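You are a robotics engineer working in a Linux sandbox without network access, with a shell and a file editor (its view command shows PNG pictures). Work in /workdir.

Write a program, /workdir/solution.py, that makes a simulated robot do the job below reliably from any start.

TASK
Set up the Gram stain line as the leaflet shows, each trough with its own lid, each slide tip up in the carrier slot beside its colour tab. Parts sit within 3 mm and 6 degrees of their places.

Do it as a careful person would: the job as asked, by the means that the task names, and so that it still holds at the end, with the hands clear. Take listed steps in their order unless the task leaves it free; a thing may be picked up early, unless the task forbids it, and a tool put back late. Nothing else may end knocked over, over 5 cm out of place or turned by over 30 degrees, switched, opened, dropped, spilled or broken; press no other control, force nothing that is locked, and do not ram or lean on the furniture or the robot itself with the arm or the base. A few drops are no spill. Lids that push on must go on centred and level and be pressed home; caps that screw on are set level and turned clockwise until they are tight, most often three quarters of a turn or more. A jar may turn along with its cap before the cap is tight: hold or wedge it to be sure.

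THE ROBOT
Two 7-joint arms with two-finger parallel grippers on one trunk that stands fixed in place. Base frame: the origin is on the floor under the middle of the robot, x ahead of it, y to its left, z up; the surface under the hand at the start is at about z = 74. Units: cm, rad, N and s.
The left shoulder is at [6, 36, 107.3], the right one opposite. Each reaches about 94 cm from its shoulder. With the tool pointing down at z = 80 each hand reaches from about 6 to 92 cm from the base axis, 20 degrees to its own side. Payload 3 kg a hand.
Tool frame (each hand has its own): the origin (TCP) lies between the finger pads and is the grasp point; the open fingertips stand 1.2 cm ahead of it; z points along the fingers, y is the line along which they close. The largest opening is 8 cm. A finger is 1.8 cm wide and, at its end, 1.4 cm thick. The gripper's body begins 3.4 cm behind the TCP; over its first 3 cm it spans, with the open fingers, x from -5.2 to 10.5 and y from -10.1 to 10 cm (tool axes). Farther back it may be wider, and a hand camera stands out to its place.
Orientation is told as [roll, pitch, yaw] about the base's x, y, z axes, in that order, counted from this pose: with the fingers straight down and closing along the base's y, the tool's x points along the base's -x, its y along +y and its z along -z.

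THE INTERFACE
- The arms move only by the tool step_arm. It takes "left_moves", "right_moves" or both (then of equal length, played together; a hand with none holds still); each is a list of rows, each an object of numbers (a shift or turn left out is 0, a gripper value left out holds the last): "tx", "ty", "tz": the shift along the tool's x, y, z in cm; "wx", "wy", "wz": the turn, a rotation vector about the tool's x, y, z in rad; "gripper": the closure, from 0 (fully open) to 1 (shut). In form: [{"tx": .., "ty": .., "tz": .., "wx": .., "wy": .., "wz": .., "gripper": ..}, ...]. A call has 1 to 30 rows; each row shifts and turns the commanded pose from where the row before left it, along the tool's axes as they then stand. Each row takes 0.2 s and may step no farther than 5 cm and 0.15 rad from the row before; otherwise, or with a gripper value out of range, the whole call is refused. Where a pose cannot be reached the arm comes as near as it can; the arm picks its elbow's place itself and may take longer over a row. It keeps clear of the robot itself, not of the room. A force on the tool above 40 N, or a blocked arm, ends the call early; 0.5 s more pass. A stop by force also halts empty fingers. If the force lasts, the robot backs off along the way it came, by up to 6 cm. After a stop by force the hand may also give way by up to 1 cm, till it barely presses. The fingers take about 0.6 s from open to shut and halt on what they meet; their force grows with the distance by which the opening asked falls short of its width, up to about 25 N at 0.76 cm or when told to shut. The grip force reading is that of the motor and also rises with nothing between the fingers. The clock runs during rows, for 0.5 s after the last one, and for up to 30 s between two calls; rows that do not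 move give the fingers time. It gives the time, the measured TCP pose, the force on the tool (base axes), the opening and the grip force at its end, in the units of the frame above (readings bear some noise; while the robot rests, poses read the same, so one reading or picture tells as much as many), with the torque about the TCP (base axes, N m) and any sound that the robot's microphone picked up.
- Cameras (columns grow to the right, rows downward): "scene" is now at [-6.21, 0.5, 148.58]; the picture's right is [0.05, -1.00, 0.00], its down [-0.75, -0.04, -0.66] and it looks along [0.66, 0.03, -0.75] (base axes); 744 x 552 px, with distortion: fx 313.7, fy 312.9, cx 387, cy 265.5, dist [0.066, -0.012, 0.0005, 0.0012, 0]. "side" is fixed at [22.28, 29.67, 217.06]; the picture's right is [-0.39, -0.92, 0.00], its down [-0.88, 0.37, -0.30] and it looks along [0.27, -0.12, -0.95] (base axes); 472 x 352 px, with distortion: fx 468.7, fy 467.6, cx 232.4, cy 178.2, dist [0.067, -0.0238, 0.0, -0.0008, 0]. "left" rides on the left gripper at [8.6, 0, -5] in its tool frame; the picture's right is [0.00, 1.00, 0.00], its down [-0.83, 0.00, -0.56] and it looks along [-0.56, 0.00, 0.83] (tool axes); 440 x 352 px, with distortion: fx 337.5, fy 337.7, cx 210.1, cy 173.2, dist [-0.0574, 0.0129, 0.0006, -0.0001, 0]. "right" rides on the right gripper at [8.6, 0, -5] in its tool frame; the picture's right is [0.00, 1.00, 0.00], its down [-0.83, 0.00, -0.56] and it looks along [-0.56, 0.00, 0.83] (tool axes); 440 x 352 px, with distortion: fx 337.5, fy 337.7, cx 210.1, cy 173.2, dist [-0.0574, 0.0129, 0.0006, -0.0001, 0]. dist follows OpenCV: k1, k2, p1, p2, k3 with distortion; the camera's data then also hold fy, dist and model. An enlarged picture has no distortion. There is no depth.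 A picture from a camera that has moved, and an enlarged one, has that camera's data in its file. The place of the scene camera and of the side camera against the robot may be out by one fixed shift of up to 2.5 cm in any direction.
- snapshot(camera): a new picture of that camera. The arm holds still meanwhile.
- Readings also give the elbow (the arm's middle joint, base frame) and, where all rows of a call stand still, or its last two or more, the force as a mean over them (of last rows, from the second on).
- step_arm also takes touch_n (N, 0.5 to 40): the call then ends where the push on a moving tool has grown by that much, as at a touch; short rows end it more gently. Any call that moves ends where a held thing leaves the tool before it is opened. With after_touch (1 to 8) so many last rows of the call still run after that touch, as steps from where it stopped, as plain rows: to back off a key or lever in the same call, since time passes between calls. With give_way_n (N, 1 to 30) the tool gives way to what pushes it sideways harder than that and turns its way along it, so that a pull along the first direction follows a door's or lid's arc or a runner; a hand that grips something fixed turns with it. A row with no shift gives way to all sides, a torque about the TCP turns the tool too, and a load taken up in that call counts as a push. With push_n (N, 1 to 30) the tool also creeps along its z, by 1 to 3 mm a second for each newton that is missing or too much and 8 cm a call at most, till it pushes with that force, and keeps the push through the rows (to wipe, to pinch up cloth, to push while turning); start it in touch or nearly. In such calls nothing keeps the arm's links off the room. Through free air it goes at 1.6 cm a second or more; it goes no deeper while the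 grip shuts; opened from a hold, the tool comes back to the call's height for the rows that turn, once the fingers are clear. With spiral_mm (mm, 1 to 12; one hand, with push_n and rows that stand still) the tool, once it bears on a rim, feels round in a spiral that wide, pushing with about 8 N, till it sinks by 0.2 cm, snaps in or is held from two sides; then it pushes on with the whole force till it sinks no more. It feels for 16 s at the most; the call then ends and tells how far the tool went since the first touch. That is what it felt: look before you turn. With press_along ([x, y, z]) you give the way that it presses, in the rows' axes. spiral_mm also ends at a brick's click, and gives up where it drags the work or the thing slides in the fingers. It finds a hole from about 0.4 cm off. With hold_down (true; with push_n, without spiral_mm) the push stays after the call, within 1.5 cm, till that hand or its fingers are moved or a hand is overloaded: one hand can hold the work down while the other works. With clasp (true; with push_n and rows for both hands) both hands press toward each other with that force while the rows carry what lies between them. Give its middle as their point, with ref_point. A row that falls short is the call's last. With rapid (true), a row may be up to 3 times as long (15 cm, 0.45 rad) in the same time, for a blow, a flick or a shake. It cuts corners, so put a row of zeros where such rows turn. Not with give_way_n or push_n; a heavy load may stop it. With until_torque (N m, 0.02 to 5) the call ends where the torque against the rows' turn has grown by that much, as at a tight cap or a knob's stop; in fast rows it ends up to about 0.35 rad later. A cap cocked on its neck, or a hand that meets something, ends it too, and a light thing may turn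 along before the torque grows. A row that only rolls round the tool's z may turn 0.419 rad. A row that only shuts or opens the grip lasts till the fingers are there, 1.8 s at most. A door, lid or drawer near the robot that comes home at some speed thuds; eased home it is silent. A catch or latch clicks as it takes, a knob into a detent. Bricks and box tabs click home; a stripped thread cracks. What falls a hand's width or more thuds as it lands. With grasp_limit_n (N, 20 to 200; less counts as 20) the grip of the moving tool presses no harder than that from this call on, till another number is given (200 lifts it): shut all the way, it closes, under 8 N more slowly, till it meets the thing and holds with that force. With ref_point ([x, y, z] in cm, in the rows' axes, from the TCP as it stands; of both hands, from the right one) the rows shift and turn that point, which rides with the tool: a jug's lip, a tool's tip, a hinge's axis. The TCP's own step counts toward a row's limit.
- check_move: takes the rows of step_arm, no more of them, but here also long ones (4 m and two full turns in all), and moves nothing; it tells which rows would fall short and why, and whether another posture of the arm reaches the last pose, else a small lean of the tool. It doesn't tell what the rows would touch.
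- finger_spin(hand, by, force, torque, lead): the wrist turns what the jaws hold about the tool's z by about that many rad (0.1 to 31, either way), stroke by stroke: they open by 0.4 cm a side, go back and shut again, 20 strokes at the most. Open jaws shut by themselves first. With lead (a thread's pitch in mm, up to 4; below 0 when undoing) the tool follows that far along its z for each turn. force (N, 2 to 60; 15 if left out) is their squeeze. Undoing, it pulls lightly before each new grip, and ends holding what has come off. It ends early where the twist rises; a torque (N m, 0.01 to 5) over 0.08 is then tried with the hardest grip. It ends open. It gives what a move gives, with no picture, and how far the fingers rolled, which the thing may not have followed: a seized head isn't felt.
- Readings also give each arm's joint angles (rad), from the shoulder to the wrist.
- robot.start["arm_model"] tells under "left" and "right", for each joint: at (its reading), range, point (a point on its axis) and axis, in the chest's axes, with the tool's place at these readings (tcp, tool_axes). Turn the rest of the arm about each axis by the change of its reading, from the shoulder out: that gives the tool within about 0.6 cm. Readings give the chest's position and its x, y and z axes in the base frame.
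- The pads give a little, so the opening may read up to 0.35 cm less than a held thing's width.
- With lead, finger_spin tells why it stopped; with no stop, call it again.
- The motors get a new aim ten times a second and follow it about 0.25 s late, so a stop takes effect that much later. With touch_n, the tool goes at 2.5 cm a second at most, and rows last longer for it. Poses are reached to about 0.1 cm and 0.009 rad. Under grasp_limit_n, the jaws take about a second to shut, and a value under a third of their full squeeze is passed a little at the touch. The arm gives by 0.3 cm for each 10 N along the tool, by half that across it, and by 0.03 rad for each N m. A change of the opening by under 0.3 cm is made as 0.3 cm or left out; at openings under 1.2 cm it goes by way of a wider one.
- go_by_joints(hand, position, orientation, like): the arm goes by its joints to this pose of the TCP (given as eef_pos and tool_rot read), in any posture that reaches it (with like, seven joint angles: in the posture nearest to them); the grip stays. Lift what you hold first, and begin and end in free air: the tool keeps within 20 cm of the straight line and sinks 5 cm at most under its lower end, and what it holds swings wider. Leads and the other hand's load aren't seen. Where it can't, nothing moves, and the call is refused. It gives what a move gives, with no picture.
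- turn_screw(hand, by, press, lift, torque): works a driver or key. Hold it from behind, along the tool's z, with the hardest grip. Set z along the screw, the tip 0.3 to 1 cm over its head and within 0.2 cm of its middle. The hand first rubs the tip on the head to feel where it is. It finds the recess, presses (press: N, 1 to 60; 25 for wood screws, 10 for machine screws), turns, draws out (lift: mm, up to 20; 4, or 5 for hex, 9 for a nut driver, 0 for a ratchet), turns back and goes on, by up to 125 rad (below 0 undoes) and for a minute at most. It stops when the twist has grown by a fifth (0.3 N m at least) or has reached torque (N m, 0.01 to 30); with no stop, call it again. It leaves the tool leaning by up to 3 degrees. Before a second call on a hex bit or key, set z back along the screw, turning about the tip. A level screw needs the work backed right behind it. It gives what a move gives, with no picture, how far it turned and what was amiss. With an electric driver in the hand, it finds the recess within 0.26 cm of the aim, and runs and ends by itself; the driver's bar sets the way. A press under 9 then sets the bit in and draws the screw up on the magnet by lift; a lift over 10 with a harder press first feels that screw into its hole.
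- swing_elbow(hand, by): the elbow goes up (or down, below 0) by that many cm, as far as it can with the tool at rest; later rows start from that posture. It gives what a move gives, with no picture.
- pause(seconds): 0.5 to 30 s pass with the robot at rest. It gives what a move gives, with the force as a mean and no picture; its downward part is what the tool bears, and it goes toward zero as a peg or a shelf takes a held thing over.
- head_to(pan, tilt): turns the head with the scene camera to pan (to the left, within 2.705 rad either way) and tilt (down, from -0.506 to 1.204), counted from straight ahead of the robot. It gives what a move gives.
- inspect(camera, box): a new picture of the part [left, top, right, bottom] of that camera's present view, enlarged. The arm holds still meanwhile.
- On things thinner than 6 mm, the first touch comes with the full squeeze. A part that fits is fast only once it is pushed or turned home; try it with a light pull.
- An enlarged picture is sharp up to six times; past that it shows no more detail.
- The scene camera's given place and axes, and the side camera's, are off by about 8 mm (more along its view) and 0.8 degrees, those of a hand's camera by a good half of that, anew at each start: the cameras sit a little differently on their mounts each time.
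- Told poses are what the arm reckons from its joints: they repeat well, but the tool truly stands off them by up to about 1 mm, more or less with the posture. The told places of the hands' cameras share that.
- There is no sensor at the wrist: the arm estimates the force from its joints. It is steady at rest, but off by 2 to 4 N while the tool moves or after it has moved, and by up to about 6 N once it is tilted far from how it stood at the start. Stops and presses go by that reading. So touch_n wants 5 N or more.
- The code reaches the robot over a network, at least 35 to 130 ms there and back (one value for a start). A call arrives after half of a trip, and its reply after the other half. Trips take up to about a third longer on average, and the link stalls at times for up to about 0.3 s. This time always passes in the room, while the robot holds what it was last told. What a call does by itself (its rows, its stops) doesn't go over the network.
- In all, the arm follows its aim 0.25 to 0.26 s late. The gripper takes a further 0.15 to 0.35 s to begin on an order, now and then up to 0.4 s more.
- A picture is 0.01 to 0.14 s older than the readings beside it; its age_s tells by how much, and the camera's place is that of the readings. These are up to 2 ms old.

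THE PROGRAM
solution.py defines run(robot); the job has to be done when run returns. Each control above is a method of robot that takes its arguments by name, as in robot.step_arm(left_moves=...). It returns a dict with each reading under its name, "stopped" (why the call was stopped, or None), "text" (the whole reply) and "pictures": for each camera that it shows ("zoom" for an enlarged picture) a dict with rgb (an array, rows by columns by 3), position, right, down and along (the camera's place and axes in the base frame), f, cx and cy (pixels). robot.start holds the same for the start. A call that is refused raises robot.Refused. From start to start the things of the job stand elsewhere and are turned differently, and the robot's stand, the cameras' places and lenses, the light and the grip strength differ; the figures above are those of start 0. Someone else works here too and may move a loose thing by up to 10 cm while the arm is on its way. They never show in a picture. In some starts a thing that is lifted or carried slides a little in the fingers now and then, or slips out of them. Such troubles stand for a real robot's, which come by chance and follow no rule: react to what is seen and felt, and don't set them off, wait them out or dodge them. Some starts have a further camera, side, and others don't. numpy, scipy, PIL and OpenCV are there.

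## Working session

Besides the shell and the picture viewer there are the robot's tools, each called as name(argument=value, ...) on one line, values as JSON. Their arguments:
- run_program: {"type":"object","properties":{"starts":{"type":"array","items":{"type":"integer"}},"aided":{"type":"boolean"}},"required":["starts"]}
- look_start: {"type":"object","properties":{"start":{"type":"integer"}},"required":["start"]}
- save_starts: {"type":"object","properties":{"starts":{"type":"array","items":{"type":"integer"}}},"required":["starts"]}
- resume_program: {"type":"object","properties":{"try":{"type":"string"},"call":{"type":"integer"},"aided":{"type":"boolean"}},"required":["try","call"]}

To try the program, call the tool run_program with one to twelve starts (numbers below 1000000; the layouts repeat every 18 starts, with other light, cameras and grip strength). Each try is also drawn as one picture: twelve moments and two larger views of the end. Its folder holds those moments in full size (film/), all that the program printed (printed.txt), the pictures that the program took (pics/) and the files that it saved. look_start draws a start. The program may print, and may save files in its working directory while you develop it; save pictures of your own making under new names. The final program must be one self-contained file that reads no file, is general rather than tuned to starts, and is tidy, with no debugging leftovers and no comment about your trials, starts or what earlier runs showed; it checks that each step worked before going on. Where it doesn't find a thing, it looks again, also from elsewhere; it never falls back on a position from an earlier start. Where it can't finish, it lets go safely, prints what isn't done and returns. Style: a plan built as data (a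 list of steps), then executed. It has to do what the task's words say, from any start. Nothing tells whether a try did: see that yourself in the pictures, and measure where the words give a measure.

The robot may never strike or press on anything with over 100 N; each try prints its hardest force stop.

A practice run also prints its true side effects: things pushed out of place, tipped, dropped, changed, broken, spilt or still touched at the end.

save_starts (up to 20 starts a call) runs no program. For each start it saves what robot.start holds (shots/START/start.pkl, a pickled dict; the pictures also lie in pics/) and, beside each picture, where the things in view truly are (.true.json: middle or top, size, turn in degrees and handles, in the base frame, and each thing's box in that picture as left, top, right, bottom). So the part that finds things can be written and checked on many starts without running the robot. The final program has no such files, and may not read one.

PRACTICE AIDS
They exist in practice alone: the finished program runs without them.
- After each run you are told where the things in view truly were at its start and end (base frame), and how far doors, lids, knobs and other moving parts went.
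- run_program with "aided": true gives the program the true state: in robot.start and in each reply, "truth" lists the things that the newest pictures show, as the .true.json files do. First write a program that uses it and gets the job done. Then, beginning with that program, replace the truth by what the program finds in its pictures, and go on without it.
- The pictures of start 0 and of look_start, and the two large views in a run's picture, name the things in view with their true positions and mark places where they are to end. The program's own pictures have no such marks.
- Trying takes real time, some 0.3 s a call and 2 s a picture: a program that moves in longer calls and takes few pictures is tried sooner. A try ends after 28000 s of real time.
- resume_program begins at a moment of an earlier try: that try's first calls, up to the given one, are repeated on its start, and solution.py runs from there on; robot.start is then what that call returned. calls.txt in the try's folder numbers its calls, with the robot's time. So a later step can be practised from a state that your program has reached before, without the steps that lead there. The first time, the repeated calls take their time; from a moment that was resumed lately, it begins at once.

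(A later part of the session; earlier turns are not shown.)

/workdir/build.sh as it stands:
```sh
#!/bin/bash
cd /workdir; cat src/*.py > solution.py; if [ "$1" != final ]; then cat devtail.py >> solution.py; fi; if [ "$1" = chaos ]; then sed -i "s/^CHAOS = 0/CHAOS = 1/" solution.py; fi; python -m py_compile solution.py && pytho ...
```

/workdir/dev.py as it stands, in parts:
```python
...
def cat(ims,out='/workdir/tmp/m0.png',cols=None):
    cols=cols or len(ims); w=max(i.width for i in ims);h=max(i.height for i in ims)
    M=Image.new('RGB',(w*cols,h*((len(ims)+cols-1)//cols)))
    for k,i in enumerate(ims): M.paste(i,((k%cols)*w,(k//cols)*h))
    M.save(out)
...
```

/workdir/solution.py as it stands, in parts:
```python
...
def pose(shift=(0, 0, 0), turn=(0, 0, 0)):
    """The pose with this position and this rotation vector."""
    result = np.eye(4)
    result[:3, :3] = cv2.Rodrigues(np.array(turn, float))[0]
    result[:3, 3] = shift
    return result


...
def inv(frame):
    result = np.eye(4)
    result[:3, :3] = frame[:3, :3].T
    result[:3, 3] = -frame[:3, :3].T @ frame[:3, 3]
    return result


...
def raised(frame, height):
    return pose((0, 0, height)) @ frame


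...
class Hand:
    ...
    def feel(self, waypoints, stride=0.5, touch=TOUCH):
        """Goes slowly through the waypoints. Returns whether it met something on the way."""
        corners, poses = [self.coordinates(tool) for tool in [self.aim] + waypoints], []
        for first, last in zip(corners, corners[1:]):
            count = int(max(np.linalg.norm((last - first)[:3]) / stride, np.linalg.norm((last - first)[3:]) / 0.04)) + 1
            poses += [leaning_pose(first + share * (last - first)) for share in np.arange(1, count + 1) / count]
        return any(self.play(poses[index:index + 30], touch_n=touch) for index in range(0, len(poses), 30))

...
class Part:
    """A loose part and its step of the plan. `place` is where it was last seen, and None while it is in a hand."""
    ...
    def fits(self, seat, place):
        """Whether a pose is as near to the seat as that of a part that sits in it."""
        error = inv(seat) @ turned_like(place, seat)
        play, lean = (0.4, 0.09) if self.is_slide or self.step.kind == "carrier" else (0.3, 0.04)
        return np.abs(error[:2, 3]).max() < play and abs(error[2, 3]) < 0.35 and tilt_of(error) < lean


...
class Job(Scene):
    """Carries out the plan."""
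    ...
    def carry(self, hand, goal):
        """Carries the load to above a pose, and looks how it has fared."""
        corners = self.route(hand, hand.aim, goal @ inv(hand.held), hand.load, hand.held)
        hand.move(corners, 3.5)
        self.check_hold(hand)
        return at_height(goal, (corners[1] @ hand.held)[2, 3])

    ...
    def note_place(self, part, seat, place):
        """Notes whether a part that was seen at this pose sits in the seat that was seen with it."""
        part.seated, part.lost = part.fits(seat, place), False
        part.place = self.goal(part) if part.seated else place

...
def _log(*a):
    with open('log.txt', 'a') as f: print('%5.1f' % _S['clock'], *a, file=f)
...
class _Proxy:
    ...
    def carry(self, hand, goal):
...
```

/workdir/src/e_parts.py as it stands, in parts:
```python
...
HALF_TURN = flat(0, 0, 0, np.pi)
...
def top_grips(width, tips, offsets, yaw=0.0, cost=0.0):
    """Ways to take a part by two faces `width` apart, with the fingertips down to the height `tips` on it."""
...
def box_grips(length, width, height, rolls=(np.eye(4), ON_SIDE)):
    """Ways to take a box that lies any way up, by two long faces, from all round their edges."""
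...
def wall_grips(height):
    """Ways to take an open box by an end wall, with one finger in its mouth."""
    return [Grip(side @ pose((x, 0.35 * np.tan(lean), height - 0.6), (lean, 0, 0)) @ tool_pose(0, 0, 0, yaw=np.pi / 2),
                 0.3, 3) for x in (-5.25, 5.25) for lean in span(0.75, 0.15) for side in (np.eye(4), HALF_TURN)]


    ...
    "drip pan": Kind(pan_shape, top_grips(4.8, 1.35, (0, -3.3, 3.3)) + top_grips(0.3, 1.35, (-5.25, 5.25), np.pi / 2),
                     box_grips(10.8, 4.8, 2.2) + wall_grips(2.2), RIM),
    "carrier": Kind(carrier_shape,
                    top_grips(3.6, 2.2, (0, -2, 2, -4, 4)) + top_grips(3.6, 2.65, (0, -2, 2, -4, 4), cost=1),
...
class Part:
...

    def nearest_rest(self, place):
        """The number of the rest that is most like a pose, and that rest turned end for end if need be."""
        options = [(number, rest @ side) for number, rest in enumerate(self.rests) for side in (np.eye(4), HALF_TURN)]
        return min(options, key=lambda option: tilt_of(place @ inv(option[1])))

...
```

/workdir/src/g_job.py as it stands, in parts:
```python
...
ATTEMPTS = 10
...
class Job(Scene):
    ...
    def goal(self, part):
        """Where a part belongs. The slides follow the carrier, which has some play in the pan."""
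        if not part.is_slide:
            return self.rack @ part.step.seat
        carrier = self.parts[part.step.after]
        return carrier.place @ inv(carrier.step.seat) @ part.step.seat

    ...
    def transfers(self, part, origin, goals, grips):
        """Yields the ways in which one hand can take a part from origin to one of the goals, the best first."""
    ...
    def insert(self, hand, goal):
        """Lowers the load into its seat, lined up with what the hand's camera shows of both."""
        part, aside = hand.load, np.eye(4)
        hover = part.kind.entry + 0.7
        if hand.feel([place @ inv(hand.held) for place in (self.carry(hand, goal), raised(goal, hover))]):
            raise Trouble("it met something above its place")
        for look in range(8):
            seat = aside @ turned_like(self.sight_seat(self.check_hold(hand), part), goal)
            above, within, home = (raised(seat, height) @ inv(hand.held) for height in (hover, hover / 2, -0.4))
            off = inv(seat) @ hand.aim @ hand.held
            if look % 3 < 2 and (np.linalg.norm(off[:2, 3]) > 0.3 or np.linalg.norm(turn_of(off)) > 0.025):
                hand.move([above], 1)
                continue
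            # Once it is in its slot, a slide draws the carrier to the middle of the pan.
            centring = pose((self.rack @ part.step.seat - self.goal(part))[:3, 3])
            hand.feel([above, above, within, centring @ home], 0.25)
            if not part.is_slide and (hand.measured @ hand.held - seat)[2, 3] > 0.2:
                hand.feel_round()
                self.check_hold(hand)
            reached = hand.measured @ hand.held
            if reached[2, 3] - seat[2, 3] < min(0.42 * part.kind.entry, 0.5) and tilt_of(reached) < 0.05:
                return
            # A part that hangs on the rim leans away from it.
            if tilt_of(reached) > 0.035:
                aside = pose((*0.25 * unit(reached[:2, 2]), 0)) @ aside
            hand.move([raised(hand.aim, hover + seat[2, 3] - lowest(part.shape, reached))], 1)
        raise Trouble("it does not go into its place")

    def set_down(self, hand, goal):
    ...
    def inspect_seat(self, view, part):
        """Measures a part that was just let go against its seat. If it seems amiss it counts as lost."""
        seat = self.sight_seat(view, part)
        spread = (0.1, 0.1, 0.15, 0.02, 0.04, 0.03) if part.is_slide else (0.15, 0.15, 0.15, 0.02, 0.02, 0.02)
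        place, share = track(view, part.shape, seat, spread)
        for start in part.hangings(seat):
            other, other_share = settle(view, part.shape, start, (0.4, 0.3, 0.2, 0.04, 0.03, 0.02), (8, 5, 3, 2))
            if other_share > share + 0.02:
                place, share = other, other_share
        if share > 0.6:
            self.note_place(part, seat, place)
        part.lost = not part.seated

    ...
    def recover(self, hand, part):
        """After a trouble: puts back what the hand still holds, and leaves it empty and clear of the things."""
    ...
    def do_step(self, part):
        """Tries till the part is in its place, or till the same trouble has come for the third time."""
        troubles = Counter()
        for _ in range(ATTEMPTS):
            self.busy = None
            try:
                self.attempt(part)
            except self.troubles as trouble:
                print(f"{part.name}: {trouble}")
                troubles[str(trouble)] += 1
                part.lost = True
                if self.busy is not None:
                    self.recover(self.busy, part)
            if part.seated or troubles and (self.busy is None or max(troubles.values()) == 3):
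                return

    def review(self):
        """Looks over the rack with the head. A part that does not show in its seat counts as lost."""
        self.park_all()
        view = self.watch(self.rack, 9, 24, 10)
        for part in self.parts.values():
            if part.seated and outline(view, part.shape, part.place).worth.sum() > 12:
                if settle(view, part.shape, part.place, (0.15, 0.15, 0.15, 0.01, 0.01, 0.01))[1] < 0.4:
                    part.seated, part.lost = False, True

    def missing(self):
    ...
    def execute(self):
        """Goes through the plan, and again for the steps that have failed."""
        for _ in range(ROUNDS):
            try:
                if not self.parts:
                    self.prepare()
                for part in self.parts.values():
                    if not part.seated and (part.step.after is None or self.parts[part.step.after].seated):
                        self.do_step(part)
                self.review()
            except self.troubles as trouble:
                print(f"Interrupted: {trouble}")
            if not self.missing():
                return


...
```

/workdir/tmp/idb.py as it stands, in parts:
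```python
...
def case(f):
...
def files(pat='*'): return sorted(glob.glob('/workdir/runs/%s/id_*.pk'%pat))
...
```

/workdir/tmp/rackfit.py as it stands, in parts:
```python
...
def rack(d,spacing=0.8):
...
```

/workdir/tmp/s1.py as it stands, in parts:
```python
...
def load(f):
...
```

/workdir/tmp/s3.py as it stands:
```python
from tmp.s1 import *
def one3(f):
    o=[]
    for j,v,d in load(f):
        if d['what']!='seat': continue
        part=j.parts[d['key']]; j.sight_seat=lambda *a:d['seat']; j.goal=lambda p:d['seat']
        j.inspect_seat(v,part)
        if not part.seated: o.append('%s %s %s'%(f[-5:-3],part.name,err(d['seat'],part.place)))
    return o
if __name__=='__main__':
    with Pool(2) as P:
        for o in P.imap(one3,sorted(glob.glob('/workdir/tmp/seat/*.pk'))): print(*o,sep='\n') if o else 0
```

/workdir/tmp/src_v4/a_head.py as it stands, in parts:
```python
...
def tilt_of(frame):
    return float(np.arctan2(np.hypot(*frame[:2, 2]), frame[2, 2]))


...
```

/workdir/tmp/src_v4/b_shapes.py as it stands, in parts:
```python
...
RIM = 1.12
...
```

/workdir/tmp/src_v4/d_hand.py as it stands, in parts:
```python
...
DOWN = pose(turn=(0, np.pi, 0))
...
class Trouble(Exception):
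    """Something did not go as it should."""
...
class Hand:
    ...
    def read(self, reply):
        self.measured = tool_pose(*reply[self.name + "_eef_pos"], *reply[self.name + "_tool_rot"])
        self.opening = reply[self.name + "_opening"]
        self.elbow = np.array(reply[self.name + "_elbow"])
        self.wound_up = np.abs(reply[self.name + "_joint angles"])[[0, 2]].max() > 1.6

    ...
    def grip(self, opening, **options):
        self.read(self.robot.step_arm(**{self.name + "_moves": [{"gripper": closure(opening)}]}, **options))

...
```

```bash
cd /workdir && grep -E "HANG|IDENT|inspect_seat|release" runs/021_start54/log.txt | grep -v "purple" | cut -c1-215 | sed 's/np.float64//g; s/TRUE//' | head -42; awk '/HANG teal/{p=1} p' runs/021_start54/log.txt | grep -E "choose|free_spots|detour|find_again" | head -12 | cut -c1-150
```

```text
220.6 IDENT brown trough 4 target [47.83 34.22 76.46] (array([47.23, 33.71, 77.  ]), 'tilt 0')  [47.3, 33.7, 77.0] yaw -166.0 tilt 0 z [74.0, 80.0] (12s)
245.3 HANG brown trough
257.0 release left brown trough ('[60.24 18.37 75.76|0.001 0.000 -3.137]', ' [60.2, 17.7, 78.1] yaw -89.0 tilt 17 z [74.5, 81.6]') (0.0s)
257.0 inspect_seat brown trough (np.False_, '[60.22 18.09 74.94|0.216 -0.005 0.004]') (1.3s)
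276.0 IDENT brown trough 4 target [60.21 17.44 77.87] (array([60.14, 17.74, 78.09]), 'tilt 17')  [60.2, 17.7, 78.1] yaw -89.0 tilt 17 z [74.5, 81.6] (18s)
317.9 release left brown trough ('[60.27 17.74 74.44|-0.002 -0.003 -0.003]', ' [60.1, 17.7, 77.5] yaw -90.0 tilt 0 z [74.5, 80.5]') (0.0s)
317.9 inspect_seat brown trough (True, '[60.16 17.77 74.56|0.000 0.000 0.003]') (1.2s)
333.6 HANG white trough
345.6 release right white trough ('[59.58 10.13 75.79|-0.005 -0.001 -0.004]', ' [59.8, 10.2, 78.1] yaw -90.0 tilt 7 z [74.5, 81.7]') (0.0s)
345.6 inspect_seat white trough (np.False_, '[59.49 10.12 75.00|-0.001 0.112 -0.003]') (1.5s)
365.0 IDENT white trough 3 target [59.82 10.12 77.98] (array([59.73, 10.2 , 78.12]), 'tilt 6')  [59.8, 10.2, 78.1] yaw -90.0 tilt 7 z [74.5, 81.7] (13s)
407.7 release right white trough ('[60.23 10.12 74.44|-0.001 -0.005 -0.000]', ' [60.2, 10.2, 77.5] yaw -90.0 tilt 0 z [74.5, 80.5]') (0.0s)
407.7 inspect_seat white trough (True, '[60.18 10.17 74.56|0.000 0.000 0.003]') (1.3s)
433.8 release left red trough ('[54.27 52.60 78.45|0.000 0.003 2.186]', ' [59.9, 56.8, 76.4] yaw -147.0 tilt 90 z [74.0, 78.8]') (0.0s)
455.4 IDENT red trough 4 target [59.74 56.98 76.46] (array([59.92, 56.85, 76.37]), 'tilt 89')  [59.9, 56.8, 76.4] yaw -147.0 tilt 90 z [74.0, 78.8] (35s)
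536.7 release left red trough ('[43.53 52.56 79.49|1.077 -1.569 2.588]', ' [46.1, 54.1, 79.4] yaw -60.0 tilt 90 z [74.0, 84.8]') (0.0s)
584.4 release left red trough ('[60.08 2.57 74.67|0.037 0.014 -3.114]', ' [60.1, 2.6, 77.5] yaw -90.0 tilt 0 z [74.5, 80.5]') (0.0s)
584.4 inspect_seat red trough (True, '[60.20 2.57 74.56|0.000 0.000 0.003]') (1.0s)
1106.6 HANG brown lid
1118.4 release right brown lid ('[60.08 17.40 80.81|0.003 0.006 3.140]', ' [60.2, 17.6, 81.5] yaw 89.0 tilt 9 z [79.8, 83.2]') (0.0s)
1118.4 inspect_seat brown lid (np.False_, '[60.25 17.33 80.05|-0.153 -0.002 -0.015]') (1.1s)
1137.3 IDENT brown lid 3 target [60.25 17.53 81.34] (array([60.09, 17.61, 81.53]), 'tilt 8')  [60.2, 17.6, 81.5] yaw 89.0 tilt 9 z [79.8, 83.2] (4s)
1162.5 release left brown lid ('[60.21 17.74 79.76|-0.005 0.003 0.005]', ' [60.2, 17.7, 81.1] yaw 90.0 tilt 0 z [79.8, 82.4]') (0.0s)
1162.5 inspect_seat brown lid (True, '[60.16 17.77 79.86|0.000 0.000 0.003]') (0.9s)
1173.7 HANG white lid
1184.8 release left white lid ('[60.70 10.13 80.65|0.002 0.004 -3.141]', ' [60.6, 10.2, 81.5] yaw -90.0 tilt 4 z [79.8, 83.1]') (0.0s)
1184.8 inspect_seat white lid (np.False_, '[60.66 10.22 80.13|-0.004 -0.074 0.008]') (1.9s)
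1204.3 IDENT white lid 4 target [60.56 10.22 81.43] (array([60.51, 10.24, 81.48]), 'tilt 4')  [60.6, 10.2, 81.5] yaw -90.0 tilt 4 z [79.8, 83.1] (8s)
1231.9 release left white lid ('[60.24 10.03 79.72|0.001 -0.003 0.003]', ' [60.3, 10.1, 81.1] yaw -90.0 tilt 0 z [79.8, 82.4]') (0.0s)
1231.9 inspect_seat white lid (True, '[60.18 10.17 79.86|0.000 0.000 0.003]') (1.2s)
1242.3 HANG red lid
1252.2 release left red lid ('[59.80 2.53 80.58|0.001 -0.000 -3.133]', ' [59.9, 2.6, 81.5] yaw 91.0 tilt 4 z [79.8, 83.1]') (0.0s)
1252.2 inspect_seat red lid (np.False_, '[59.78 2.61 80.11|0.002 0.063 0.011]') (0.8s)
1272.5 IDENT red lid 4 target [59.86  2.61 81.41] (array([59.8 ,  2.61, 81.48]), 'tilt 4')  [59.9, 2.6, 81.5] yaw 91.0 tilt 4 z [79.8, 83.1] (10s)
1303.7 release left red lid ('[60.29 2.51 79.77|-0.001 -0.002 0.007]', ' [60.2, 2.5, 81.1] yaw 90.0 tilt 0 z [79.8, 82.4]') (0.0s)
1303.7 inspect_seat red lid (True, '[60.20 2.57 79.86|0.000 0.000 0.003]') (1.8s)
1316.7 HANG teal drip pan
1328.5 release left teal drip pan ('[60.86 -5.03 75.77|0.006 -0.002 0.003]', ' [60.8, -5.1, 76.2] yaw -90.0 tilt 7 z [74.5, 77.9]') (0.0s)
1328.5 inspect_seat teal drip pan (np.False_, '[60.92 -5.03 75.11|-0.005 -0.112 0.006]') (1.0s)
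1344.1 IDENT teal drip pan 2 target [60.8  -5.03 76.21] (array([60.87, -5.1 , 76.11]), 'tilt 7')  [60.8, -5.1, 76.2] yaw -90.0 tilt 7 z [74.5, 77.9] (8s)
1431.5 release left black carrier ('[46.32 -5.91 73.99|0.000 -0.001 1.577]', ' [46.3, -5.9, 75.7] yaw 180.0 tilt 0 z [74.0, 77.4]') (0.0s)
1453.0 HANG black carrier
1344.1 find_again teal drip pan [61.00 -5.09 75.02|0.008 -0.114 0.006] (8.6s)
1344.1 choose teal drip pan None (1.6s)
1344.1 choose teal drip pan None (0.0s)
1344.1 detour teal drip pan  (1.3s)
1344.1 choose teal drip pan None (3.3s)
1344.1 choose teal drip pan None (0.0s)
1344.1 detour teal drip pan  (2.7s)
1368.2 free_spots teal drip pan 46 (0.9s)
1368.2 choose teal drip pan None (53.6s)
1368.2 choose black carrier None (3.2s)
1368.2 free_spots black carrier 54 (0.6s)
1368.2 choose black carrier ('left', 3.6, '[46.22 -5.86 77.91|0.000 -0.000 -1.568]', '[45.56 10.33 77.91|0.000 -0.000 -1.511]') (9.0s)
```

```bash
cd /workdir && python - <<'E'
def sub(f,a,b):
    s=open(f).read(); assert s.count(a)==1,(f,a,s.count(a)); open(f,'w').write(s.replace(a,b))
sub('src/e_parts.py','''                     box_grips(10.8, 4.8, 2.2) + wall_grips(2.2), RIM),
''','''                     box_grips(10.8, 4.8, 2.2) + wall_grips(2.2) + top_grips(0.3, 1.7, (-5.25, 5.25), np.pi / 2), RIM),
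''')
f='src/g_job.py'
sub(f,'''        raise Trouble("it does not go into its place")
''','''        if part.step.after is not None and not part.is_slide:
            self.parts[part.step.after].doubt()
        raise Trouble("it does not go into its place")
''')
sub(f,'''                part.lost = True
                if self.busy is not None:
                    self.recover(self.busy, part)
            if part.seated or troubles and (self.busy is None or max(troubles.values()) == 3):
                return
''','''                part.doubt()
                if self.busy is not None:
                    self.recover(self.busy, part)
                if self.busy is None or troubles[str(trouble)] == 3:
                    return
''')
sub(f,'''        for _ in range(ATTEMPTS):
            self.busy = None
''','''        for _ in range(ATTEMPTS):
            if part.seated or part.step.after is not None and not self.parts[part.step.after].seated:
                return
            self.busy = None
''')
sub(f,'''        """Tries till the part is in its place, or till the same trouble has come for the third time."""''','''        """Once what bears a part is in place, tries till the part is too, or the same trouble has come three times."""''')
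sub(f,'''                    if not part.seated and (part.step.after is None or self.parts[part.step.after].seated):
                        self.do_step(part)
''','''                    self.do_step(part)
''')
sub(f,'''                    part.seated, part.lost = False, True
''','''                    part.doubt()
''')
sub('src/e_parts.py','''    def nearest_rest(self, place):
''','''    def doubt(self):
        """Notes that the part has to be looked for before anything more is done with it."""
        self.seated, self.lost = False, True

    def nearest_rest(self, place):
''')
E
./build.sh; awk 'length>120{print FILENAME": "FNR": "length}' src/*.py; cat > tmp/p9.py <<'E'
from tmp.idb import *
for f in files('021*'):
    j,part,views,d=case(f)
    if part.step.kind!='drip pan': continue
    for t,pl in d['views'][0]['things']:
        if t=='STAND': j.stand=pl
        if t=='LEAFLET': j.leaflet=pl
    part.place=d['result']; seat=j.goal(part)
    for tr in itertools.islice(j.transfers(part,part.place,[seat,seat@HALF_TURN],part.kind.grips+part.kind.rescues),3): print(tr.hand.name,tr.grip.width,(part.place@tr.grip.tcp)[:3,3],tilt_of(part.place@tr.grip.tcp@DOWN))
E
./py tmp/p9.py; sed -n '/def do_step/,/def review/p' src/g_job.py
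```

```text
left 0.3 [55.442 -5.14  77.388] 0.1563289027757479
right 0.3 [55.442 -5.14  77.388] 0.1563289027757482
right 0.3 [55.434 -5.141 77.459] 0.23625173596441984
    def do_step(self, part):
        """Once what bears a part is in place, tries till the part is too, or the same trouble has come three times."""
        troubles = Counter()
        for _ in range(ATTEMPTS):
            if part.seated or part.step.after is not None and not self.parts[part.step.after].seated:
                return
            self.busy = None
            try:
                self.attempt(part)
            except self.troubles as trouble:
                print(f"{part.name}: {trouble}")
                troubles[str(trouble)] += 1
                part.doubt()
                if self.busy is not None:
                    self.recover(self.busy, part)
                if self.busy is None or troubles[str(trouble)] == 3:
                    return

    def review(self):
```

```bash
cd /workdir && cat > tmp/hang.py <<'E'
_insert = Job.insert; _inspect = Job.inspect_seat; _do = Job.do_step
_OFF = {'brown trough': (.6, 0), 'teal drip pan': (.6, 0), 'black carrier': (-.7, 0), 'white lid': (-.45, 0)}
_BLIND = {'brown trough'}
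def insert(self, hand, goal):
    off = _OFF.pop(hand.load.name, None)
    if off is None: return _insert(self, hand, goal)
    if self.rack[1, 3] < 0: off = (-off[0], 0)
    _log('HANG', hand.load.name); g = pose((*off, hand.load.kind.entry)) @ goal
    hand.feel([p @ inv(hand.held) for p in (self.carry(hand, g), raised(g, .7), raised(g, .1))])
def inspect_seat(self, view, part):
    if part.name in _BLIND: _BLIND.clear(); self.note_place(part, self.goal(part), self.goal(part))
    else: _inspect(self, view, part)
def do_step(self, part):
    if part.is_slide: part.seated = True
    else: _do(self, part)
Job.insert, Job.inspect_seat, Job.do_step = insert, inspect_seat, do_step
E
./build.sh && cat tmp/hang.py >> solution.py
```

```text
(no output)
```

run_program(starts=[45,49,51], aided=true)

```text
start 45: the program ran to its end; ended at 711 s after 356 calls; force stops 0; side effects: none; picture: runs/022_start45/film.png
truly, at the start (base frame, cm): purple stain trough middle [68.6, -29.0, 77.0], turned -65.0 degrees; purple trough lid middle [60.0, 49.5, 75.3], turned -80.0 degrees; brown stain trough middle [47.6, 34.9, 77.0], turned -91.0 degrees; brown trough lid middle [51.3, -25.6, 75.3], turned 50.0 degrees; white stain trough middle [71.1, -16.3, 77.0], turned -20.0 degrees; white trough lid middle [75.2, 34.6, 75.3], turned -84.0 degrees; red stain trough middle [47.0, 46.1, 77.0], turned -30.0 degrees; red trough lid middle [50.8, -15.9, 75.3], turned 95.0 degrees; drip pan middle [46.0, 22.5, 75.1], turned -121.0 degrees; slide carrier middle [48.2, -0.3, 75.7], turned -17.0 degrees; green-tipped slide middle [72.5, 6.2, 78.6], turned -90.0 degrees; pink-tipped slide middle [72.5, 23.0, 78.6], turned -90.0 degrees; blue-tipped slide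 middle [72.5, -5.0, 78.6], turned -90.0 degrees; yellow-tipped slide middle [72.2, 11.8, 78.6], turned -90.0 degrees; orange-tipped slide middle [72.5, 17.4, 78.6], turned -90.0 degrees; white-tipped slide middle [72.3, 0.6, 78.6], turned -90.0 degrees
truly, at the end (base frame, cm): purple stain trough middle [60.2, 25.3, 77.5], turned -90.0 degrees; purple trough lid middle [60.2, 25.2, 81.1], turned -90.0 degrees; brown stain trough middle [60.1, 17.8, 77.5], turned -90.0 degrees; brown trough lid middle [60.1, 17.9, 81.1], turned 90.0 degrees; white stain trough middle [60.2, 10.2, 77.5], turned -90.0 degrees; white trough lid middle [60.2, 10.2, 81.1], turned -90.0 degrees; red stain trough middle [60.2, 2.6, 77.5], turned -90.0 degrees; red trough lid middle [60.2, 2.6, 81.1], turned 90.0 degrees; drip pan middle [60.2, -5.0, 75.6], turned -90.0 degrees; slide carrier middle [60.2, -5.1, 76.6], turned -90.0 degrees; green-tipped slide middle [72.5, 6.2, 78.6], turned -90.0 degrees; pink-tipped slide middle [72.5, 23.0, 78.6], turned -90.0 degrees; blue-tipped slide middle [72.5, -5.0, 78.6], turned -90.0 degrees; yellow-tipped slide middle [72.2, 11.8, 78.6], turned -90.0 degrees; orange-tipped slide middle [72.5, 17.4, 78.6], turned -90.0 degrees; white-tipped slide middle [72.3, 0.6, 78.6], turned -90.0 degrees
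red lid: it slipped out of the right hand
The stain line is set up.
clock 710.8 real 1138 calls 356

start 49: the program ran to its end; ended at 915 s after 406 calls; force stops 0; side effects: none; picture: runs/022_start49/film.png
truly, at the start (base frame, cm): purple stain trough middle [77.4, -46.1, 77.0], turned 130.0 degrees; purple trough lid middle [77.0, 30.7, 75.3], turned -158.0 degrees; brown stain trough middle [53.2, 23.5, 77.0], turned 114.0 degrees; brown trough lid middle [63.5, -39.0, 75.3], turned -172.0 degrees; white stain trough middle [76.2, -31.6, 77.0], turned -30.0 degrees; white trough lid middle [76.2, 19.1, 75.3], turned 73.0 degrees; red stain trough middle [56.2, 40.2, 77.0], turned -106.0 degrees; red trough lid middle [50.8, -28.5, 75.3], turned -131.0 degrees; drip pan middle [50.6, 10.5, 75.1], turned 82.0 degrees; slide carrier middle [50.9, -5.1, 75.7], turned 159.0 degrees; green-tipped slide middle [77.6, -8.8, 78.6], turned -90.0 degrees; pink-tipped slide middle [77.5, 8.0, 78.6], turned -90.0 degrees; blue-tipped slide middle [77.6, -20.0, 78.6], turned -90.0 degrees; yellow-tipped slide middle [77.3, -3.2, 78.6], turned -90.0 degrees; orange-tipped slide middle [77.5, 2.4, 78.6], turned -90.0 degrees; white-tipped slide middle [77.3, -14.4, 78.6], turned -90.0 degrees
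truly, at the end (base frame, cm): purple stain trough middle [65.2, 10.4, 77.5], turned 90.0 degrees; purple trough lid middle [65.2, 10.4, 81.1], turned -90.0 degrees; brown stain trough middle [65.2, 2.8, 77.5], turned 90.0 degrees; brown trough lid middle [65.2, 2.8, 81.1], turned 90.0 degrees; white stain trough middle [65.2, -4.9, 77.5], turned -91.0 degrees; white trough lid middle [65.2, -4.8, 81.1], turned 89.0 degrees; red stain trough middle [65.2, -12.4, 77.5], turned -90.0 degrees; red trough lid middle [65.2, -12.4, 81.1], turned -90.0 degrees; drip pan middle [65.2, -20.1, 75.6], turned 90.0 degrees; slide carrier middle [65.1, -20.0, 76.6], turned 90.0 degrees; green-tipped slide middle [77.6, -8.8, 78.6], turned -90.0 degrees; pink-tipped slide middle [77.5, 8.0, 78.6], turned -90.0 degrees; blue-tipped slide middle [77.6, -20.0, 78.6], turned -90.0 degrees; yellow-tipped slide middle [77.3, -3.2, 78.6], turned -90.0 degrees; orange-tipped slide middle [77.5, 2.4, 78.6], turned -90.0 degrees; white-tipped slide middle [77.3, -14.4, 78.6], turned -90.0 degrees
brown lid: it does not go into its place
black carrier: the hand met something on its way down
The stain line is set up.
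clock 914.3 real 1484 calls 406

start 51: the program ran to its end; ended at 576 s after 310 calls; force stops 0; side effects: none; picture: runs/022_start51/film.png
truly, at the start (base frame, cm): purple stain trough middle [59.4, -36.3, 77.0], turned -103.0 degrees; purple trough lid middle [52.9, 46.9, 75.3], turned -38.0 degrees; brown stain trough middle [42.5, 36.1, 77.0], turned -79.0 degrees; brown trough lid middle [43.9, -42.0, 75.3], turned -122.0 degrees; white stain trough middle [56.7, -26.7, 77.0], turned -68.0 degrees; white trough lid middle [57.6, 34.1, 75.3], turned -117.0 degrees; red stain trough middle [39.8, 48.2, 77.0], turned -32.0 degrees; red trough lid middle [40.0, -24.6, 75.3], turned 18.0 degrees; drip pan middle [36.3, 16.2, 75.1], turned -21.0 degrees; slide carrier middle [38.0, -9.0, 75.7], turned 24.0 degrees; green-tipped slide middle [62.5, 1.2, 78.6], turned -90.0 degrees; pink-tipped slide middle [62.5, 18.0, 78.6], turned -90.0 degrees; blue-tipped slide middle [62.5, -10.0, 78.6], turned -90.0 degrees; yellow-tipped slide middle [62.3, 6.8, 78.6], turned -90.0 degrees; orange-tipped slide middle [62.5, 12.4, 78.6], turned -90.0 degrees; white-tipped slide middle [62.3, -4.4, 78.6], turned -90.0 degrees
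truly, at the end (base frame, cm): purple stain trough middle [50.2, 20.3, 77.5], turned -90.0 degrees; purple trough lid middle [50.2, 20.3, 81.1], turned -90.0 degrees; brown stain trough middle [50.2, 12.8, 77.5], turned -90.0 degrees; brown trough lid middle [50.3, 12.7, 81.1], turned -90.0 degrees; white stain trough middle [50.2, 5.1, 77.5], turned -90.0 degrees; white trough lid middle [50.2, 5.1, 81.1], turned -90.0 degrees; red stain trough middle [50.1, -2.4, 77.5], turned -90.0 degrees; red trough lid middle [50.1, -2.5, 81.1], turned -90.0 degrees; drip pan middle [50.2, -10.1, 75.6], turned -90.0 degrees; slide carrier middle [49.9, -10.0, 77.5], turned 91.0 degrees; green-tipped slide middle [62.5, 1.2, 78.6], turned -90.0 degrees; pink-tipped slide middle [62.5, 18.0, 78.6], turned -90.0 degrees; blue-tipped slide middle [62.5, -10.0, 78.6], turned -90.0 degrees; yellow-tipped slide middle [62.3, 6.8, 78.6], turned -90.0 degrees; orange-tipped slide middle [62.5, 12.4, 78.6], turned -90.0 degrees; white-tipped slide middle [62.3, -4.4, 78.6], turned -90.0 degrees
red lid: the fingers did not close on it
The stain line is set up.
clock 576.0 real 954 calls 310
```

```bash
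cd /workdir && for s in 51 45 49; do awk '/HANG black/{p=1} p{print} /inspect_seat black/{if(p)exit}' runs/022_start$s/log.txt | grep -E "release|track|settle|inspect" | tail -7| cut -c1-170; done; n=$(ls runs/022_start51/ov | grep track | tail -1 | cut -c1-3); ./py - <<E
from dev import *
import glob
fs=sorted(glob.glob('/workdir/runs/022_start51/ov/${n}_*'))[:3]
cat([Image.open(f) for f in fs],cols=3)
E
```

```text
569.1 release left black carrier ('[49.58 -10.15 76.82|0.002 -0.006 -3.132]', 'TRUE [49.9, -10.0, 77.5] yaw 91.0 tilt 11 z [74.9, 80.1]') (0.0s)
569.1     track black [-0.06 -0.09 -0.03|0.004 -0.001 -0.004] 0.99
569.1     settle black [51.20 -10.27 75.74|0.017 -0.190 -0.010] 0.49
569.1     settle black [49.61 -10.28 75.77|0.014 0.192 0.013] 0.99
569.1     settle black [49.94 -9.20 75.72|0.530 -0.003 0.004] 0.65
569.1     settle black [49.90 -11.14 75.68|-0.527 -0.003 0.004] 0.46
569.1 inspect_seat black carrier (True, '[50.36 -10.11 74.78|0.000 0.000 0.003]') (1.4s)
630.2 release right black carrier ('[59.64 -5.05 76.85|-0.004 0.002 -0.003]', 'TRUE [59.9, -4.9, 77.5] yaw -88.0 tilt 11 z [74.9, 80.1]') (0.0s)
630.2     track black [-0.09 0.05 -0.03|-0.003 -0.002 0.001] 0.75
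630.2     settle black [60.28 -4.97 75.71|-0.000 -0.205 0.003] 0.56
630.2     settle black [59.49 -4.89 75.75|-0.004 0.197 0.022] 1.00
630.2     settle black [60.02 -3.94 75.70|0.531 0.006 -0.001] 0.44
630.2     settle black [60.07 -5.85 75.65|-0.533 0.016 0.001] 0.45
630.2 inspect_seat black carrier (np.False_, '[59.49 -4.89 75.75|-0.004 0.197 0.022]') (1.6s)
692.1 release right black carrier ('[65.94 -19.84 77.01|0.003 0.000 0.007]', 'TRUE [65.8, -20.0, 77.5] yaw 90.0 tilt 11 z [74.9, 80.2]') (0.0s)
692.1     track black [-0.03 -0.10 -0.05|0.004 0.005 -0.003] 0.77
692.1     settle black [66.30 -19.99 75.88|-0.001 -0.195 0.010] 0.98
692.1     settle black [64.76 -20.00 75.83|0.009 0.195 0.022] 0.63
692.1     settle black [65.33 -18.89 75.78|0.515 0.002 0.004] 0.57
692.1     settle black [65.48 -20.95 75.88|-0.520 -0.007 0.008] 0.44
692.1 inspect_seat black carrier (np.False_, '[66.30 -19.99 75.88|-0.001 -0.195 0.010]') (1.4s)
```

View /workdir/tmp/m0.png

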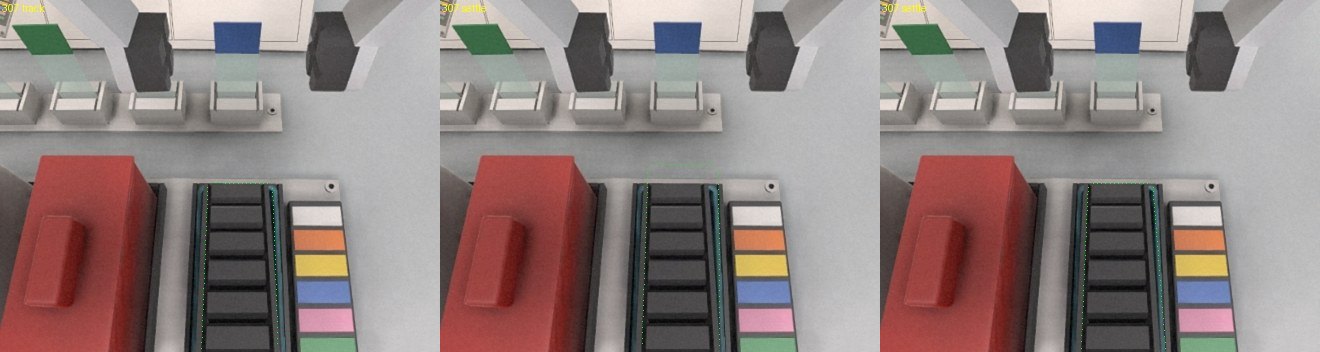

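```bash
cd /workdir && python - <<'E'
def sub(f,a,b):
    s=open(f).read(); assert s.count(a)==1,(f,a,s.count(a)); open(f,'w').write(s.replace(a,b))
f='src/g_job.py'
sub(f,"            if other_share > share + 0.02:\n","            if other_share > share - 0.02 and not part.fits(seat, other):\n")
sub(f,'"""Measures a part that was just let go against its seat. If it seems amiss it counts as lost."""','"""Measures a part that was just let go against its seat. If it may be amiss it counts as lost."""')
E
./py tmp/s3.py; cat > tmp/doubt.py <<'E'
_insert = Job.insert; _inspect = Job.inspect_seat; _do = Job.do_step
_OFF = {'black carrier': (-.7, 0)}
_DOUBT = {'white trough', 'white lid', 'red lid', 'teal drip pan', 'black carrier'}
def insert(self, hand, goal):
    off = _OFF.pop(hand.load.name, None) if 45 < self.rack[0, 3] < 52 else None
    if off is None: return _insert(self, hand, goal)
    _log('HANG', hand.load.name); g = pose((*off, hand.load.kind.entry)) @ goal
    hand.feel([p @ inv(hand.held) for p in (self.carry(hand, g), raised(g, .7), raised(g, .1))])
def inspect_seat(self, view, part):
    _inspect(self, view, part)
    if part.seated and part.name in _DOUBT: _DOUBT.remove(part.name); _log('DOUBT', part.name); part.doubt()
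def do_step(self, part):
    if part.is_slide: part.seated = True
    else: _do(self, part)
Job.insert, Job.inspect_seat, Job.do_step = insert, inspect_seat, do_step
_align2 = Part.refit
def refit(self, views, place):
    r = _align2(self, views, place); _log('REFIT', self.name, '%.2f' % r[1]); return r
Part.refit = refit
E
./build.sh && cat tmp/doubt.py >> solution.py
```

```text
48 white lid -0.06 0.34 0.29 t0.054
51 black carrier -1.30 -0.12 0.91 t0.190
54 purple trough 0.66 -0.01 0.49 t0.108
54 purple lid 0.38 0.12 0.28 t0.073
```

run_program(starts=[48,49,51,52], aided=true)

```text
start 48: the program ran to its end; ended at 508 s after 275 calls; force stops 0; side effects: none; picture: runs/023_start48/film.png
truly, at the start (base frame, cm): purple stain trough middle [68.6, -50.7, 77.0], turned 3.0 degrees; purple trough lid middle [78.1, 32.2, 75.3], turned 60.0 degrees; brown stain trough middle [49.7, 19.4, 77.0], turned 98.0 degrees; brown trough lid middle [51.5, -52.2, 75.3], turned -140.0 degrees; white stain trough middle [65.6, -34.7, 77.0], turned 38.0 degrees; white trough lid middle [69.3, 17.9, 75.3], turned 60.0 degrees; red stain trough middle [52.3, 36.6, 77.0], turned 158.0 degrees; red trough lid middle [52.2, -33.1, 75.3], turned 81.0 degrees; drip pan middle [47.8, 1.1, 75.1], turned 165.0 degrees; slide carrier middle [44.2, -13.5, 75.7], turned 0.0 degrees; green-tipped slide middle [72.6, -8.8, 78.6], turned -90.0 degrees; pink-tipped slide middle [72.5, 8.0, 78.6], turned -90.0 degrees; blue-tipped slide middle [72.6, -20.0, 78.6], turned -90.0 degrees; yellow-tipped slide middle [72.3, -3.2, 78.6], turned -90.0 degrees; orange-tipped slide middle [72.5, 2.4, 78.6], turned -90.0 degrees; white-tipped slide middle [72.3, -14.4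, 78.6], turned -90.0 degrees
truly, at the end (base frame, cm): purple stain trough middle [60.1, 10.4, 77.5], turned -90.0 degrees; purple trough lid middle [60.2, 10.4, 81.1], turned 90.0 degrees; brown stain trough middle [60.2, 2.8, 77.5], turned 90.0 degrees; brown trough lid middle [60.2, 2.8, 81.1], turned -90.0 degrees; white stain trough middle [60.2, -4.8, 77.5], turned -90.0 degrees; white trough lid middle [60.2, -4.8, 81.1], turned 90.0 degrees; red stain trough middle [60.1, -12.5, 77.5], turned -90.0 degrees; red trough lid middle [60.2, -12.5, 81.1], turned 90.0 degrees; drip pan middle [60.1, -20.0, 75.6], turned 90.0 degrees; slide carrier middle [60.2, -20.1, 76.6], turned -90.0 degrees; green-tipped slide middle [72.6, -8.8, 78.6], turned -90.0 degrees; pink-tipped slide middle [72.5, 8.0, 78.6], turned -90.0 degrees; blue-tipped slide middle [72.6, -20.0, 78.6], turned -90.0 degrees; yellow-tipped slide middle [72.3, -3.2, 78.6], turned -90.0 degrees; orange-tipped slide middle [72.5, 2.4, 78.6], turned -90.0 degrees; white-tipped slide middle [72.3, -14.4, 78.6], turned -90.0 degrees
The stain line is set up.
clock 508.2 real 885 calls 275

start 49: the program ran to its end; ended at 537 s after 276 calls; force stops 0; side effects: none; picture: runs/023_start49/film.png
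truly, at the start (base frame, cm): purple stain trough middle [77.4, -46.1, 77.0], turned 130.0 degrees; purple trough lid middle [77.0, 30.7, 75.3], turned -158.0 degrees; brown stain trough middle [53.2, 23.5, 77.0], turned 114.0 degrees; brown trough lid middle [63.5, -39.0, 75.3], turned -172.0 degrees; white stain trough middle [76.2, -31.6, 77.0], turned -30.0 degrees; white trough lid middle [76.2, 19.1, 75.3], turned 73.0 degrees; red stain trough middle [56.2, 40.2, 77.0], turned -106.0 degrees; red trough lid middle [50.8, -28.5, 75.3], turned -131.0 degrees; drip pan middle [50.6, 10.5, 75.1], turned 82.0 degrees; slide carrier middle [50.9, -5.1, 75.7], turned 159.0 degrees; green-tipped slide middle [77.6, -8.8, 78.6], turned -90.0 degrees; pink-tipped slide middle [77.5, 8.0, 78.6], turned -90.0 degrees; blue-tipped slide middle [77.6, -20.0, 78.6], turned -90.0 degrees; yellow-tipped slide middle [77.3, -3.2, 78.6], turned -90.0 degrees; orange-tipped slide middle [77.5, 2.4, 78.6], turned -90.0 degrees; white-tipped slide middle [77.3, -14.4, 78.6], turned -90.0 degrees
truly, at the end (base frame, cm): purple stain trough middle [65.1, 10.3, 77.5], turned 90.0 degrees; purple trough lid middle [65.1, 10.3, 81.1], turned -90.0 degrees; brown stain trough middle [65.2, 2.7, 77.5], turned 90.0 degrees; brown trough lid middle [65.2, 2.8, 81.1], turned 90.0 degrees; white stain trough middle [65.3, -4.9, 77.5], turned -90.0 degrees; white trough lid middle [65.3, -5.0, 81.1], turned 90.0 degrees; red stain trough middle [65.2, -12.5, 77.5], turned -90.0 degrees; red trough lid middle [65.3, -12.5, 81.1], turned -90.0 degrees; drip pan middle [65.2, -20.0, 75.6], turned 90.0 degrees; slide carrier middle [65.3, -20.0, 76.6], turned 90.0 degrees; green-tipped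 slide middle [77.6, -8.8, 78.6], turned -90.0 degrees; pink-tipped slide middle [77.5, 8.0, 78.6], turned -90.0 degrees; blue-tipped slide middle [77.6, -20.0, 78.6], turned -90.0 degrees; yellow-tipped slide middle [77.3, -3.2, 78.6], turned -90.0 degrees; orange-tipped slide middle [77.5, 2.4, 78.6], turned -90.0 degrees; white-tipped slide middle [77.3, -14.4, 78.6], turned -90.0 degrees
The stain line is set up.
clock 536.9 real 914 calls 276

start 51: the program ran to its end; ended at 572 s after 306 calls; force stops 0; side effects: none; picture: runs/023_start51/film.png
truly, at the start (base frame, cm): purple stain trough middle [59.4, -36.3, 77.0], turned -103.0 degrees; purple trough lid middle [52.9, 46.9, 75.3], turned -38.0 degrees; brown stain trough middle [42.5, 36.1, 77.0], turned -79.0 degrees; brown trough lid middle [43.9, -42.0, 75.3], turned -122.0 degrees; white stain trough middle [56.7, -26.7, 77.0], turned -68.0 degrees; white trough lid middle [57.6, 34.1, 75.3], turned -117.0 degrees; red stain trough middle [39.8, 48.2, 77.0], turned -32.0 degrees; red trough lid middle [40.0, -24.6, 75.3], turned 18.0 degrees; drip pan middle [36.3, 16.2, 75.1], turned -21.0 degrees; slide carrier middle [38.0, -9.0, 75.7], turned 24.0 degrees; green-tipped slide middle [62.5, 1.2, 78.6], turned -90.0 degrees; pink-tipped slide middle [62.5, 18.0, 78.6], turned -90.0 degrees; blue-tipped slide middle [62.5, -10.0, 78.6], turned -90.0 degrees; yellow-tipped slide middle [62.3, 6.8, 78.6], turned -90.0 degrees; orange-tipped slide middle [62.5, 12.4, 78.6], turned -90.0 degrees; white-tipped slide middle [62.3, -4.4, 78.6], turned -90.0 degrees
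truly, at the end (base frame, cm): purple stain trough middle [50.2, 20.3, 77.5], turned -90.0 degrees; purple trough lid middle [50.2, 20.3, 81.1], turned -90.0 degrees; brown stain trough middle [50.2, 12.7, 77.5], turned -90.0 degrees; brown trough lid middle [50.2, 12.7, 81.1], turned -90.0 degrees; white stain trough middle [50.3, 5.1, 77.5], turned -90.0 degrees; white trough lid middle [50.3, 5.1, 81.1], turned -90.0 degrees; red stain trough middle [50.2, -2.5, 77.5], turned -90.0 degrees; red trough lid middle [50.2, -2.5, 81.1], turned -90.0 degrees; drip pan middle [50.2, -10.1, 75.6], turned -90.0 degrees; slide carrier middle [50.2, -10.0, 76.6], turned 90.0 degrees; green-tipped slide middle [62.5, 1.2, 78.6], turned -90.0 degrees; pink-tipped slide middle [62.5, 18.0, 78.6], turned -90.0 degrees; blue-tipped slide middle [62.5, -10.0, 78.6], turned -90.0 degrees; yellow-tipped slide middle [62.3, 6.8, 78.6], turned -90.0 degrees; orange-tipped slide middle [62.5, 12.4, 78.6], turned -90.0 degrees; white-tipped slide middle [62.3, -4.4, 78.6], turned -90.0 degrees
The stain line is set up.
clock 571.6 real 993 calls 306

start 52: the program ran to its end; ended at 647 s after 328 calls; force stops 0; side effects: none; picture: runs/023_start52/film.png
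truly, at the start (base frame, cm): purple stain trough middle [65.2, -50.8, 77.0], turned 109.0 degrees; purple trough lid middle [62.8, 36.1, 75.3], turned -34.0 degrees; brown stain trough middle [42.4, 20.5, 77.0], turned 156.0 degrees; brown trough lid middle [44.9, -51.5, 75.3], turned -67.0 degrees; white stain trough middle [59.0, -37.6, 77.0], turned 166.0 degrees; white trough lid middle [60.4, 21.6, 75.3], turned 90.0 degrees; red stain trough middle [44.7, 36.1, 77.0], turned 67.0 degrees; red trough lid middle [45.1, -33.7, 75.3], turned -96.0 degrees; drip pan middle [40.7, 5.9, 75.1], turned 10.0 degrees; slide carrier middle [42.7, -17.0, 75.7], turned 1.0 degrees; green-tipped slide middle [67.5, -8.8, 78.6], turned -90.0 degrees; pink-tipped slide middle [67.5, 8.0, 78.6], turned -90.0 degrees; blue-tipped slide middle [67.5, -20.0, 78.6], turned -90.0 degrees; yellow-tipped slide middle [67.3, -3.2, 78.6], turned -90.0 degrees; orange-tipped slide middle [67.5, 2.4, 78.6], turned -90.0 degrees; white-tipped slide middle [67.3, -14.4, 78.6], turned -90.0 degrees
truly, at the end (base frame, cm): purple stain trough middle [55.2, 10.3, 77.5], turned 90.0 degrees; purple trough lid middle [55.2, 10.3, 81.1], turned 90.0 degrees; brown stain trough middle [55.3, 2.6, 77.5], turned -90.0 degrees; brown trough lid middle [55.3, 2.7, 81.1], turned -90.0 degrees; white stain trough middle [55.2, -4.9, 77.5], turned 90.0 degrees; white trough lid middle [55.3, -4.8, 81.1], turned 90.0 degrees; red stain trough middle [55.2, -12.5, 77.5], turned 90.0 degrees; red trough lid middle [55.2, -12.4, 81.1], turned -90.0 degrees; drip pan middle [55.2, -20.0, 75.6], turned 90.0 degrees; slide carrier middle [55.2, -19.9, 76.6], turned -92.0 degrees; green-tipped slide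 middle [67.5, -8.8, 78.6], turned -90.0 degrees; pink-tipped slide middle [67.5, 8.0, 78.6], turned -90.0 degrees; blue-tipped slide middle [67.5, -20.0, 78.6], turned -90.0 degrees; yellow-tipped slide middle [67.3, -3.2, 78.6], turned -90.0 degrees; orange-tipped slide middle [67.5, 2.4, 78.6], turned -90.0 degrees; white-tipped slide middle [67.3, -14.4, 78.6], turned -90.0 degrees
brown trough: the hand met something on its way down
white trough: it slipped out of the right hand
The stain line is set up.
clock 646.4 real 1121 calls 328
```

```bash
cd /workdir && for s in 48 49 51 52; do grep -E "DOUBT|HANG|REFIT|find_again" runs/023_start$s/log.txt | awk '/REFIT/{m=$NF;next} /find_again/{printf "%s %s m%s %s %s %s; ", $3,$4,m,$5,$6,$7} /HANG/{printf "HANG "}' | sed 's/|[^;]*;/;/g'; echo; done; awk '/choose brown trough/{p=1} p{print} /recover/{if(p)exit}' runs/023_start52/log.txt | cut -c1-170 | head -12
```

```text
white trough m0.99 [60.22 -4.82 74.51; white lid m0.96 [60.22 -4.73 79.75; red lid m0.98 [60.25 -12.41 79.79; teal drip m0.98 pan [60.22 -19.97; black carrier m0.96 [60.25 -20.08 74.89; 
white trough m0.97 [65.38 -4.81 74.48; white lid m0.94 [65.38 -4.92 79.69; red lid m0.96 [65.42 -12.44 79.73; teal drip m0.94 pan [65.37 -20.02; black carrier m0.95 [65.47 -20.01 74.84; 
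white trough m0.99 [50.35 5.11 74.43; white lid m0.94 [50.34 5.11 79.74; red lid m0.97 [50.14 -2.45 79.78; teal drip m0.96 pan [50.17 -10.04; HANG black carrier m0.92 [49.42 -9.86 75.85; black carrier m0.94 [50.15 -10.07 74.87; 
brown trough m0.77 [41.13 27.22 73.97; white trough m0.89 [58.85 -37.57 73.97; white trough m0.95 [55.10 -4.81 74.43; white lid m0.89 [55.13 -4.78 79.70; red lid m0.93 [55.10 -12.35 79.68; teal drip m0.94 pan [55.16 -19.97; black carrier m0.92 [55.10 -19.86 74.74; 
106.1 choose brown trough ('right', 4.8, '[55.31 2.75 79.77|0.000 -0.000 0.002]', '[42.51 20.48 79.27|0.000 -0.000 1.155]') (0.7s)
111.3   #70 r 13  [42.61, 20.52, 87.37] [-0.002, 0.0, 1.157] F [-0.2, -0.1, -2.2] o 5.96   
111.3     track brown [-0.05 0.19 -0.07|-0.000 -0.000 0.001] 0.79
111.3     track brown [0.20 -0.02 -0.07|0.000 -0.000 0.001] 0.79
116.4   #73 r 18 {'touch_n': 7.0} [42.37, 20.58, 81.23] [0.0, 0.0, 1.157] F [0.7, 0.0, 0.7] o 5.96 the force on the tool changed by  
117.3   #74 r 1  [42.37, 20.58, 81.23] [0.0, 0.0, 1.157] F [0.6, 0.0, -0.1] o 7.18   
119.3   #75 r 7  [42.39, 20.51, 89.2] [0.0, 0.0, 1.157] F [0.7, 0.6, -1.8] o 7.18   
119.3 release right brown trough ('[42.32 20.51 73.90|0.000 -0.000 1.156]', 'TRUE [41.0, 27.1, 77.0] yaw 157.0 tilt 0 z [74.0, 80.0]') (0.0s)
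119.3 recover right brown trough  (0.0s)
```

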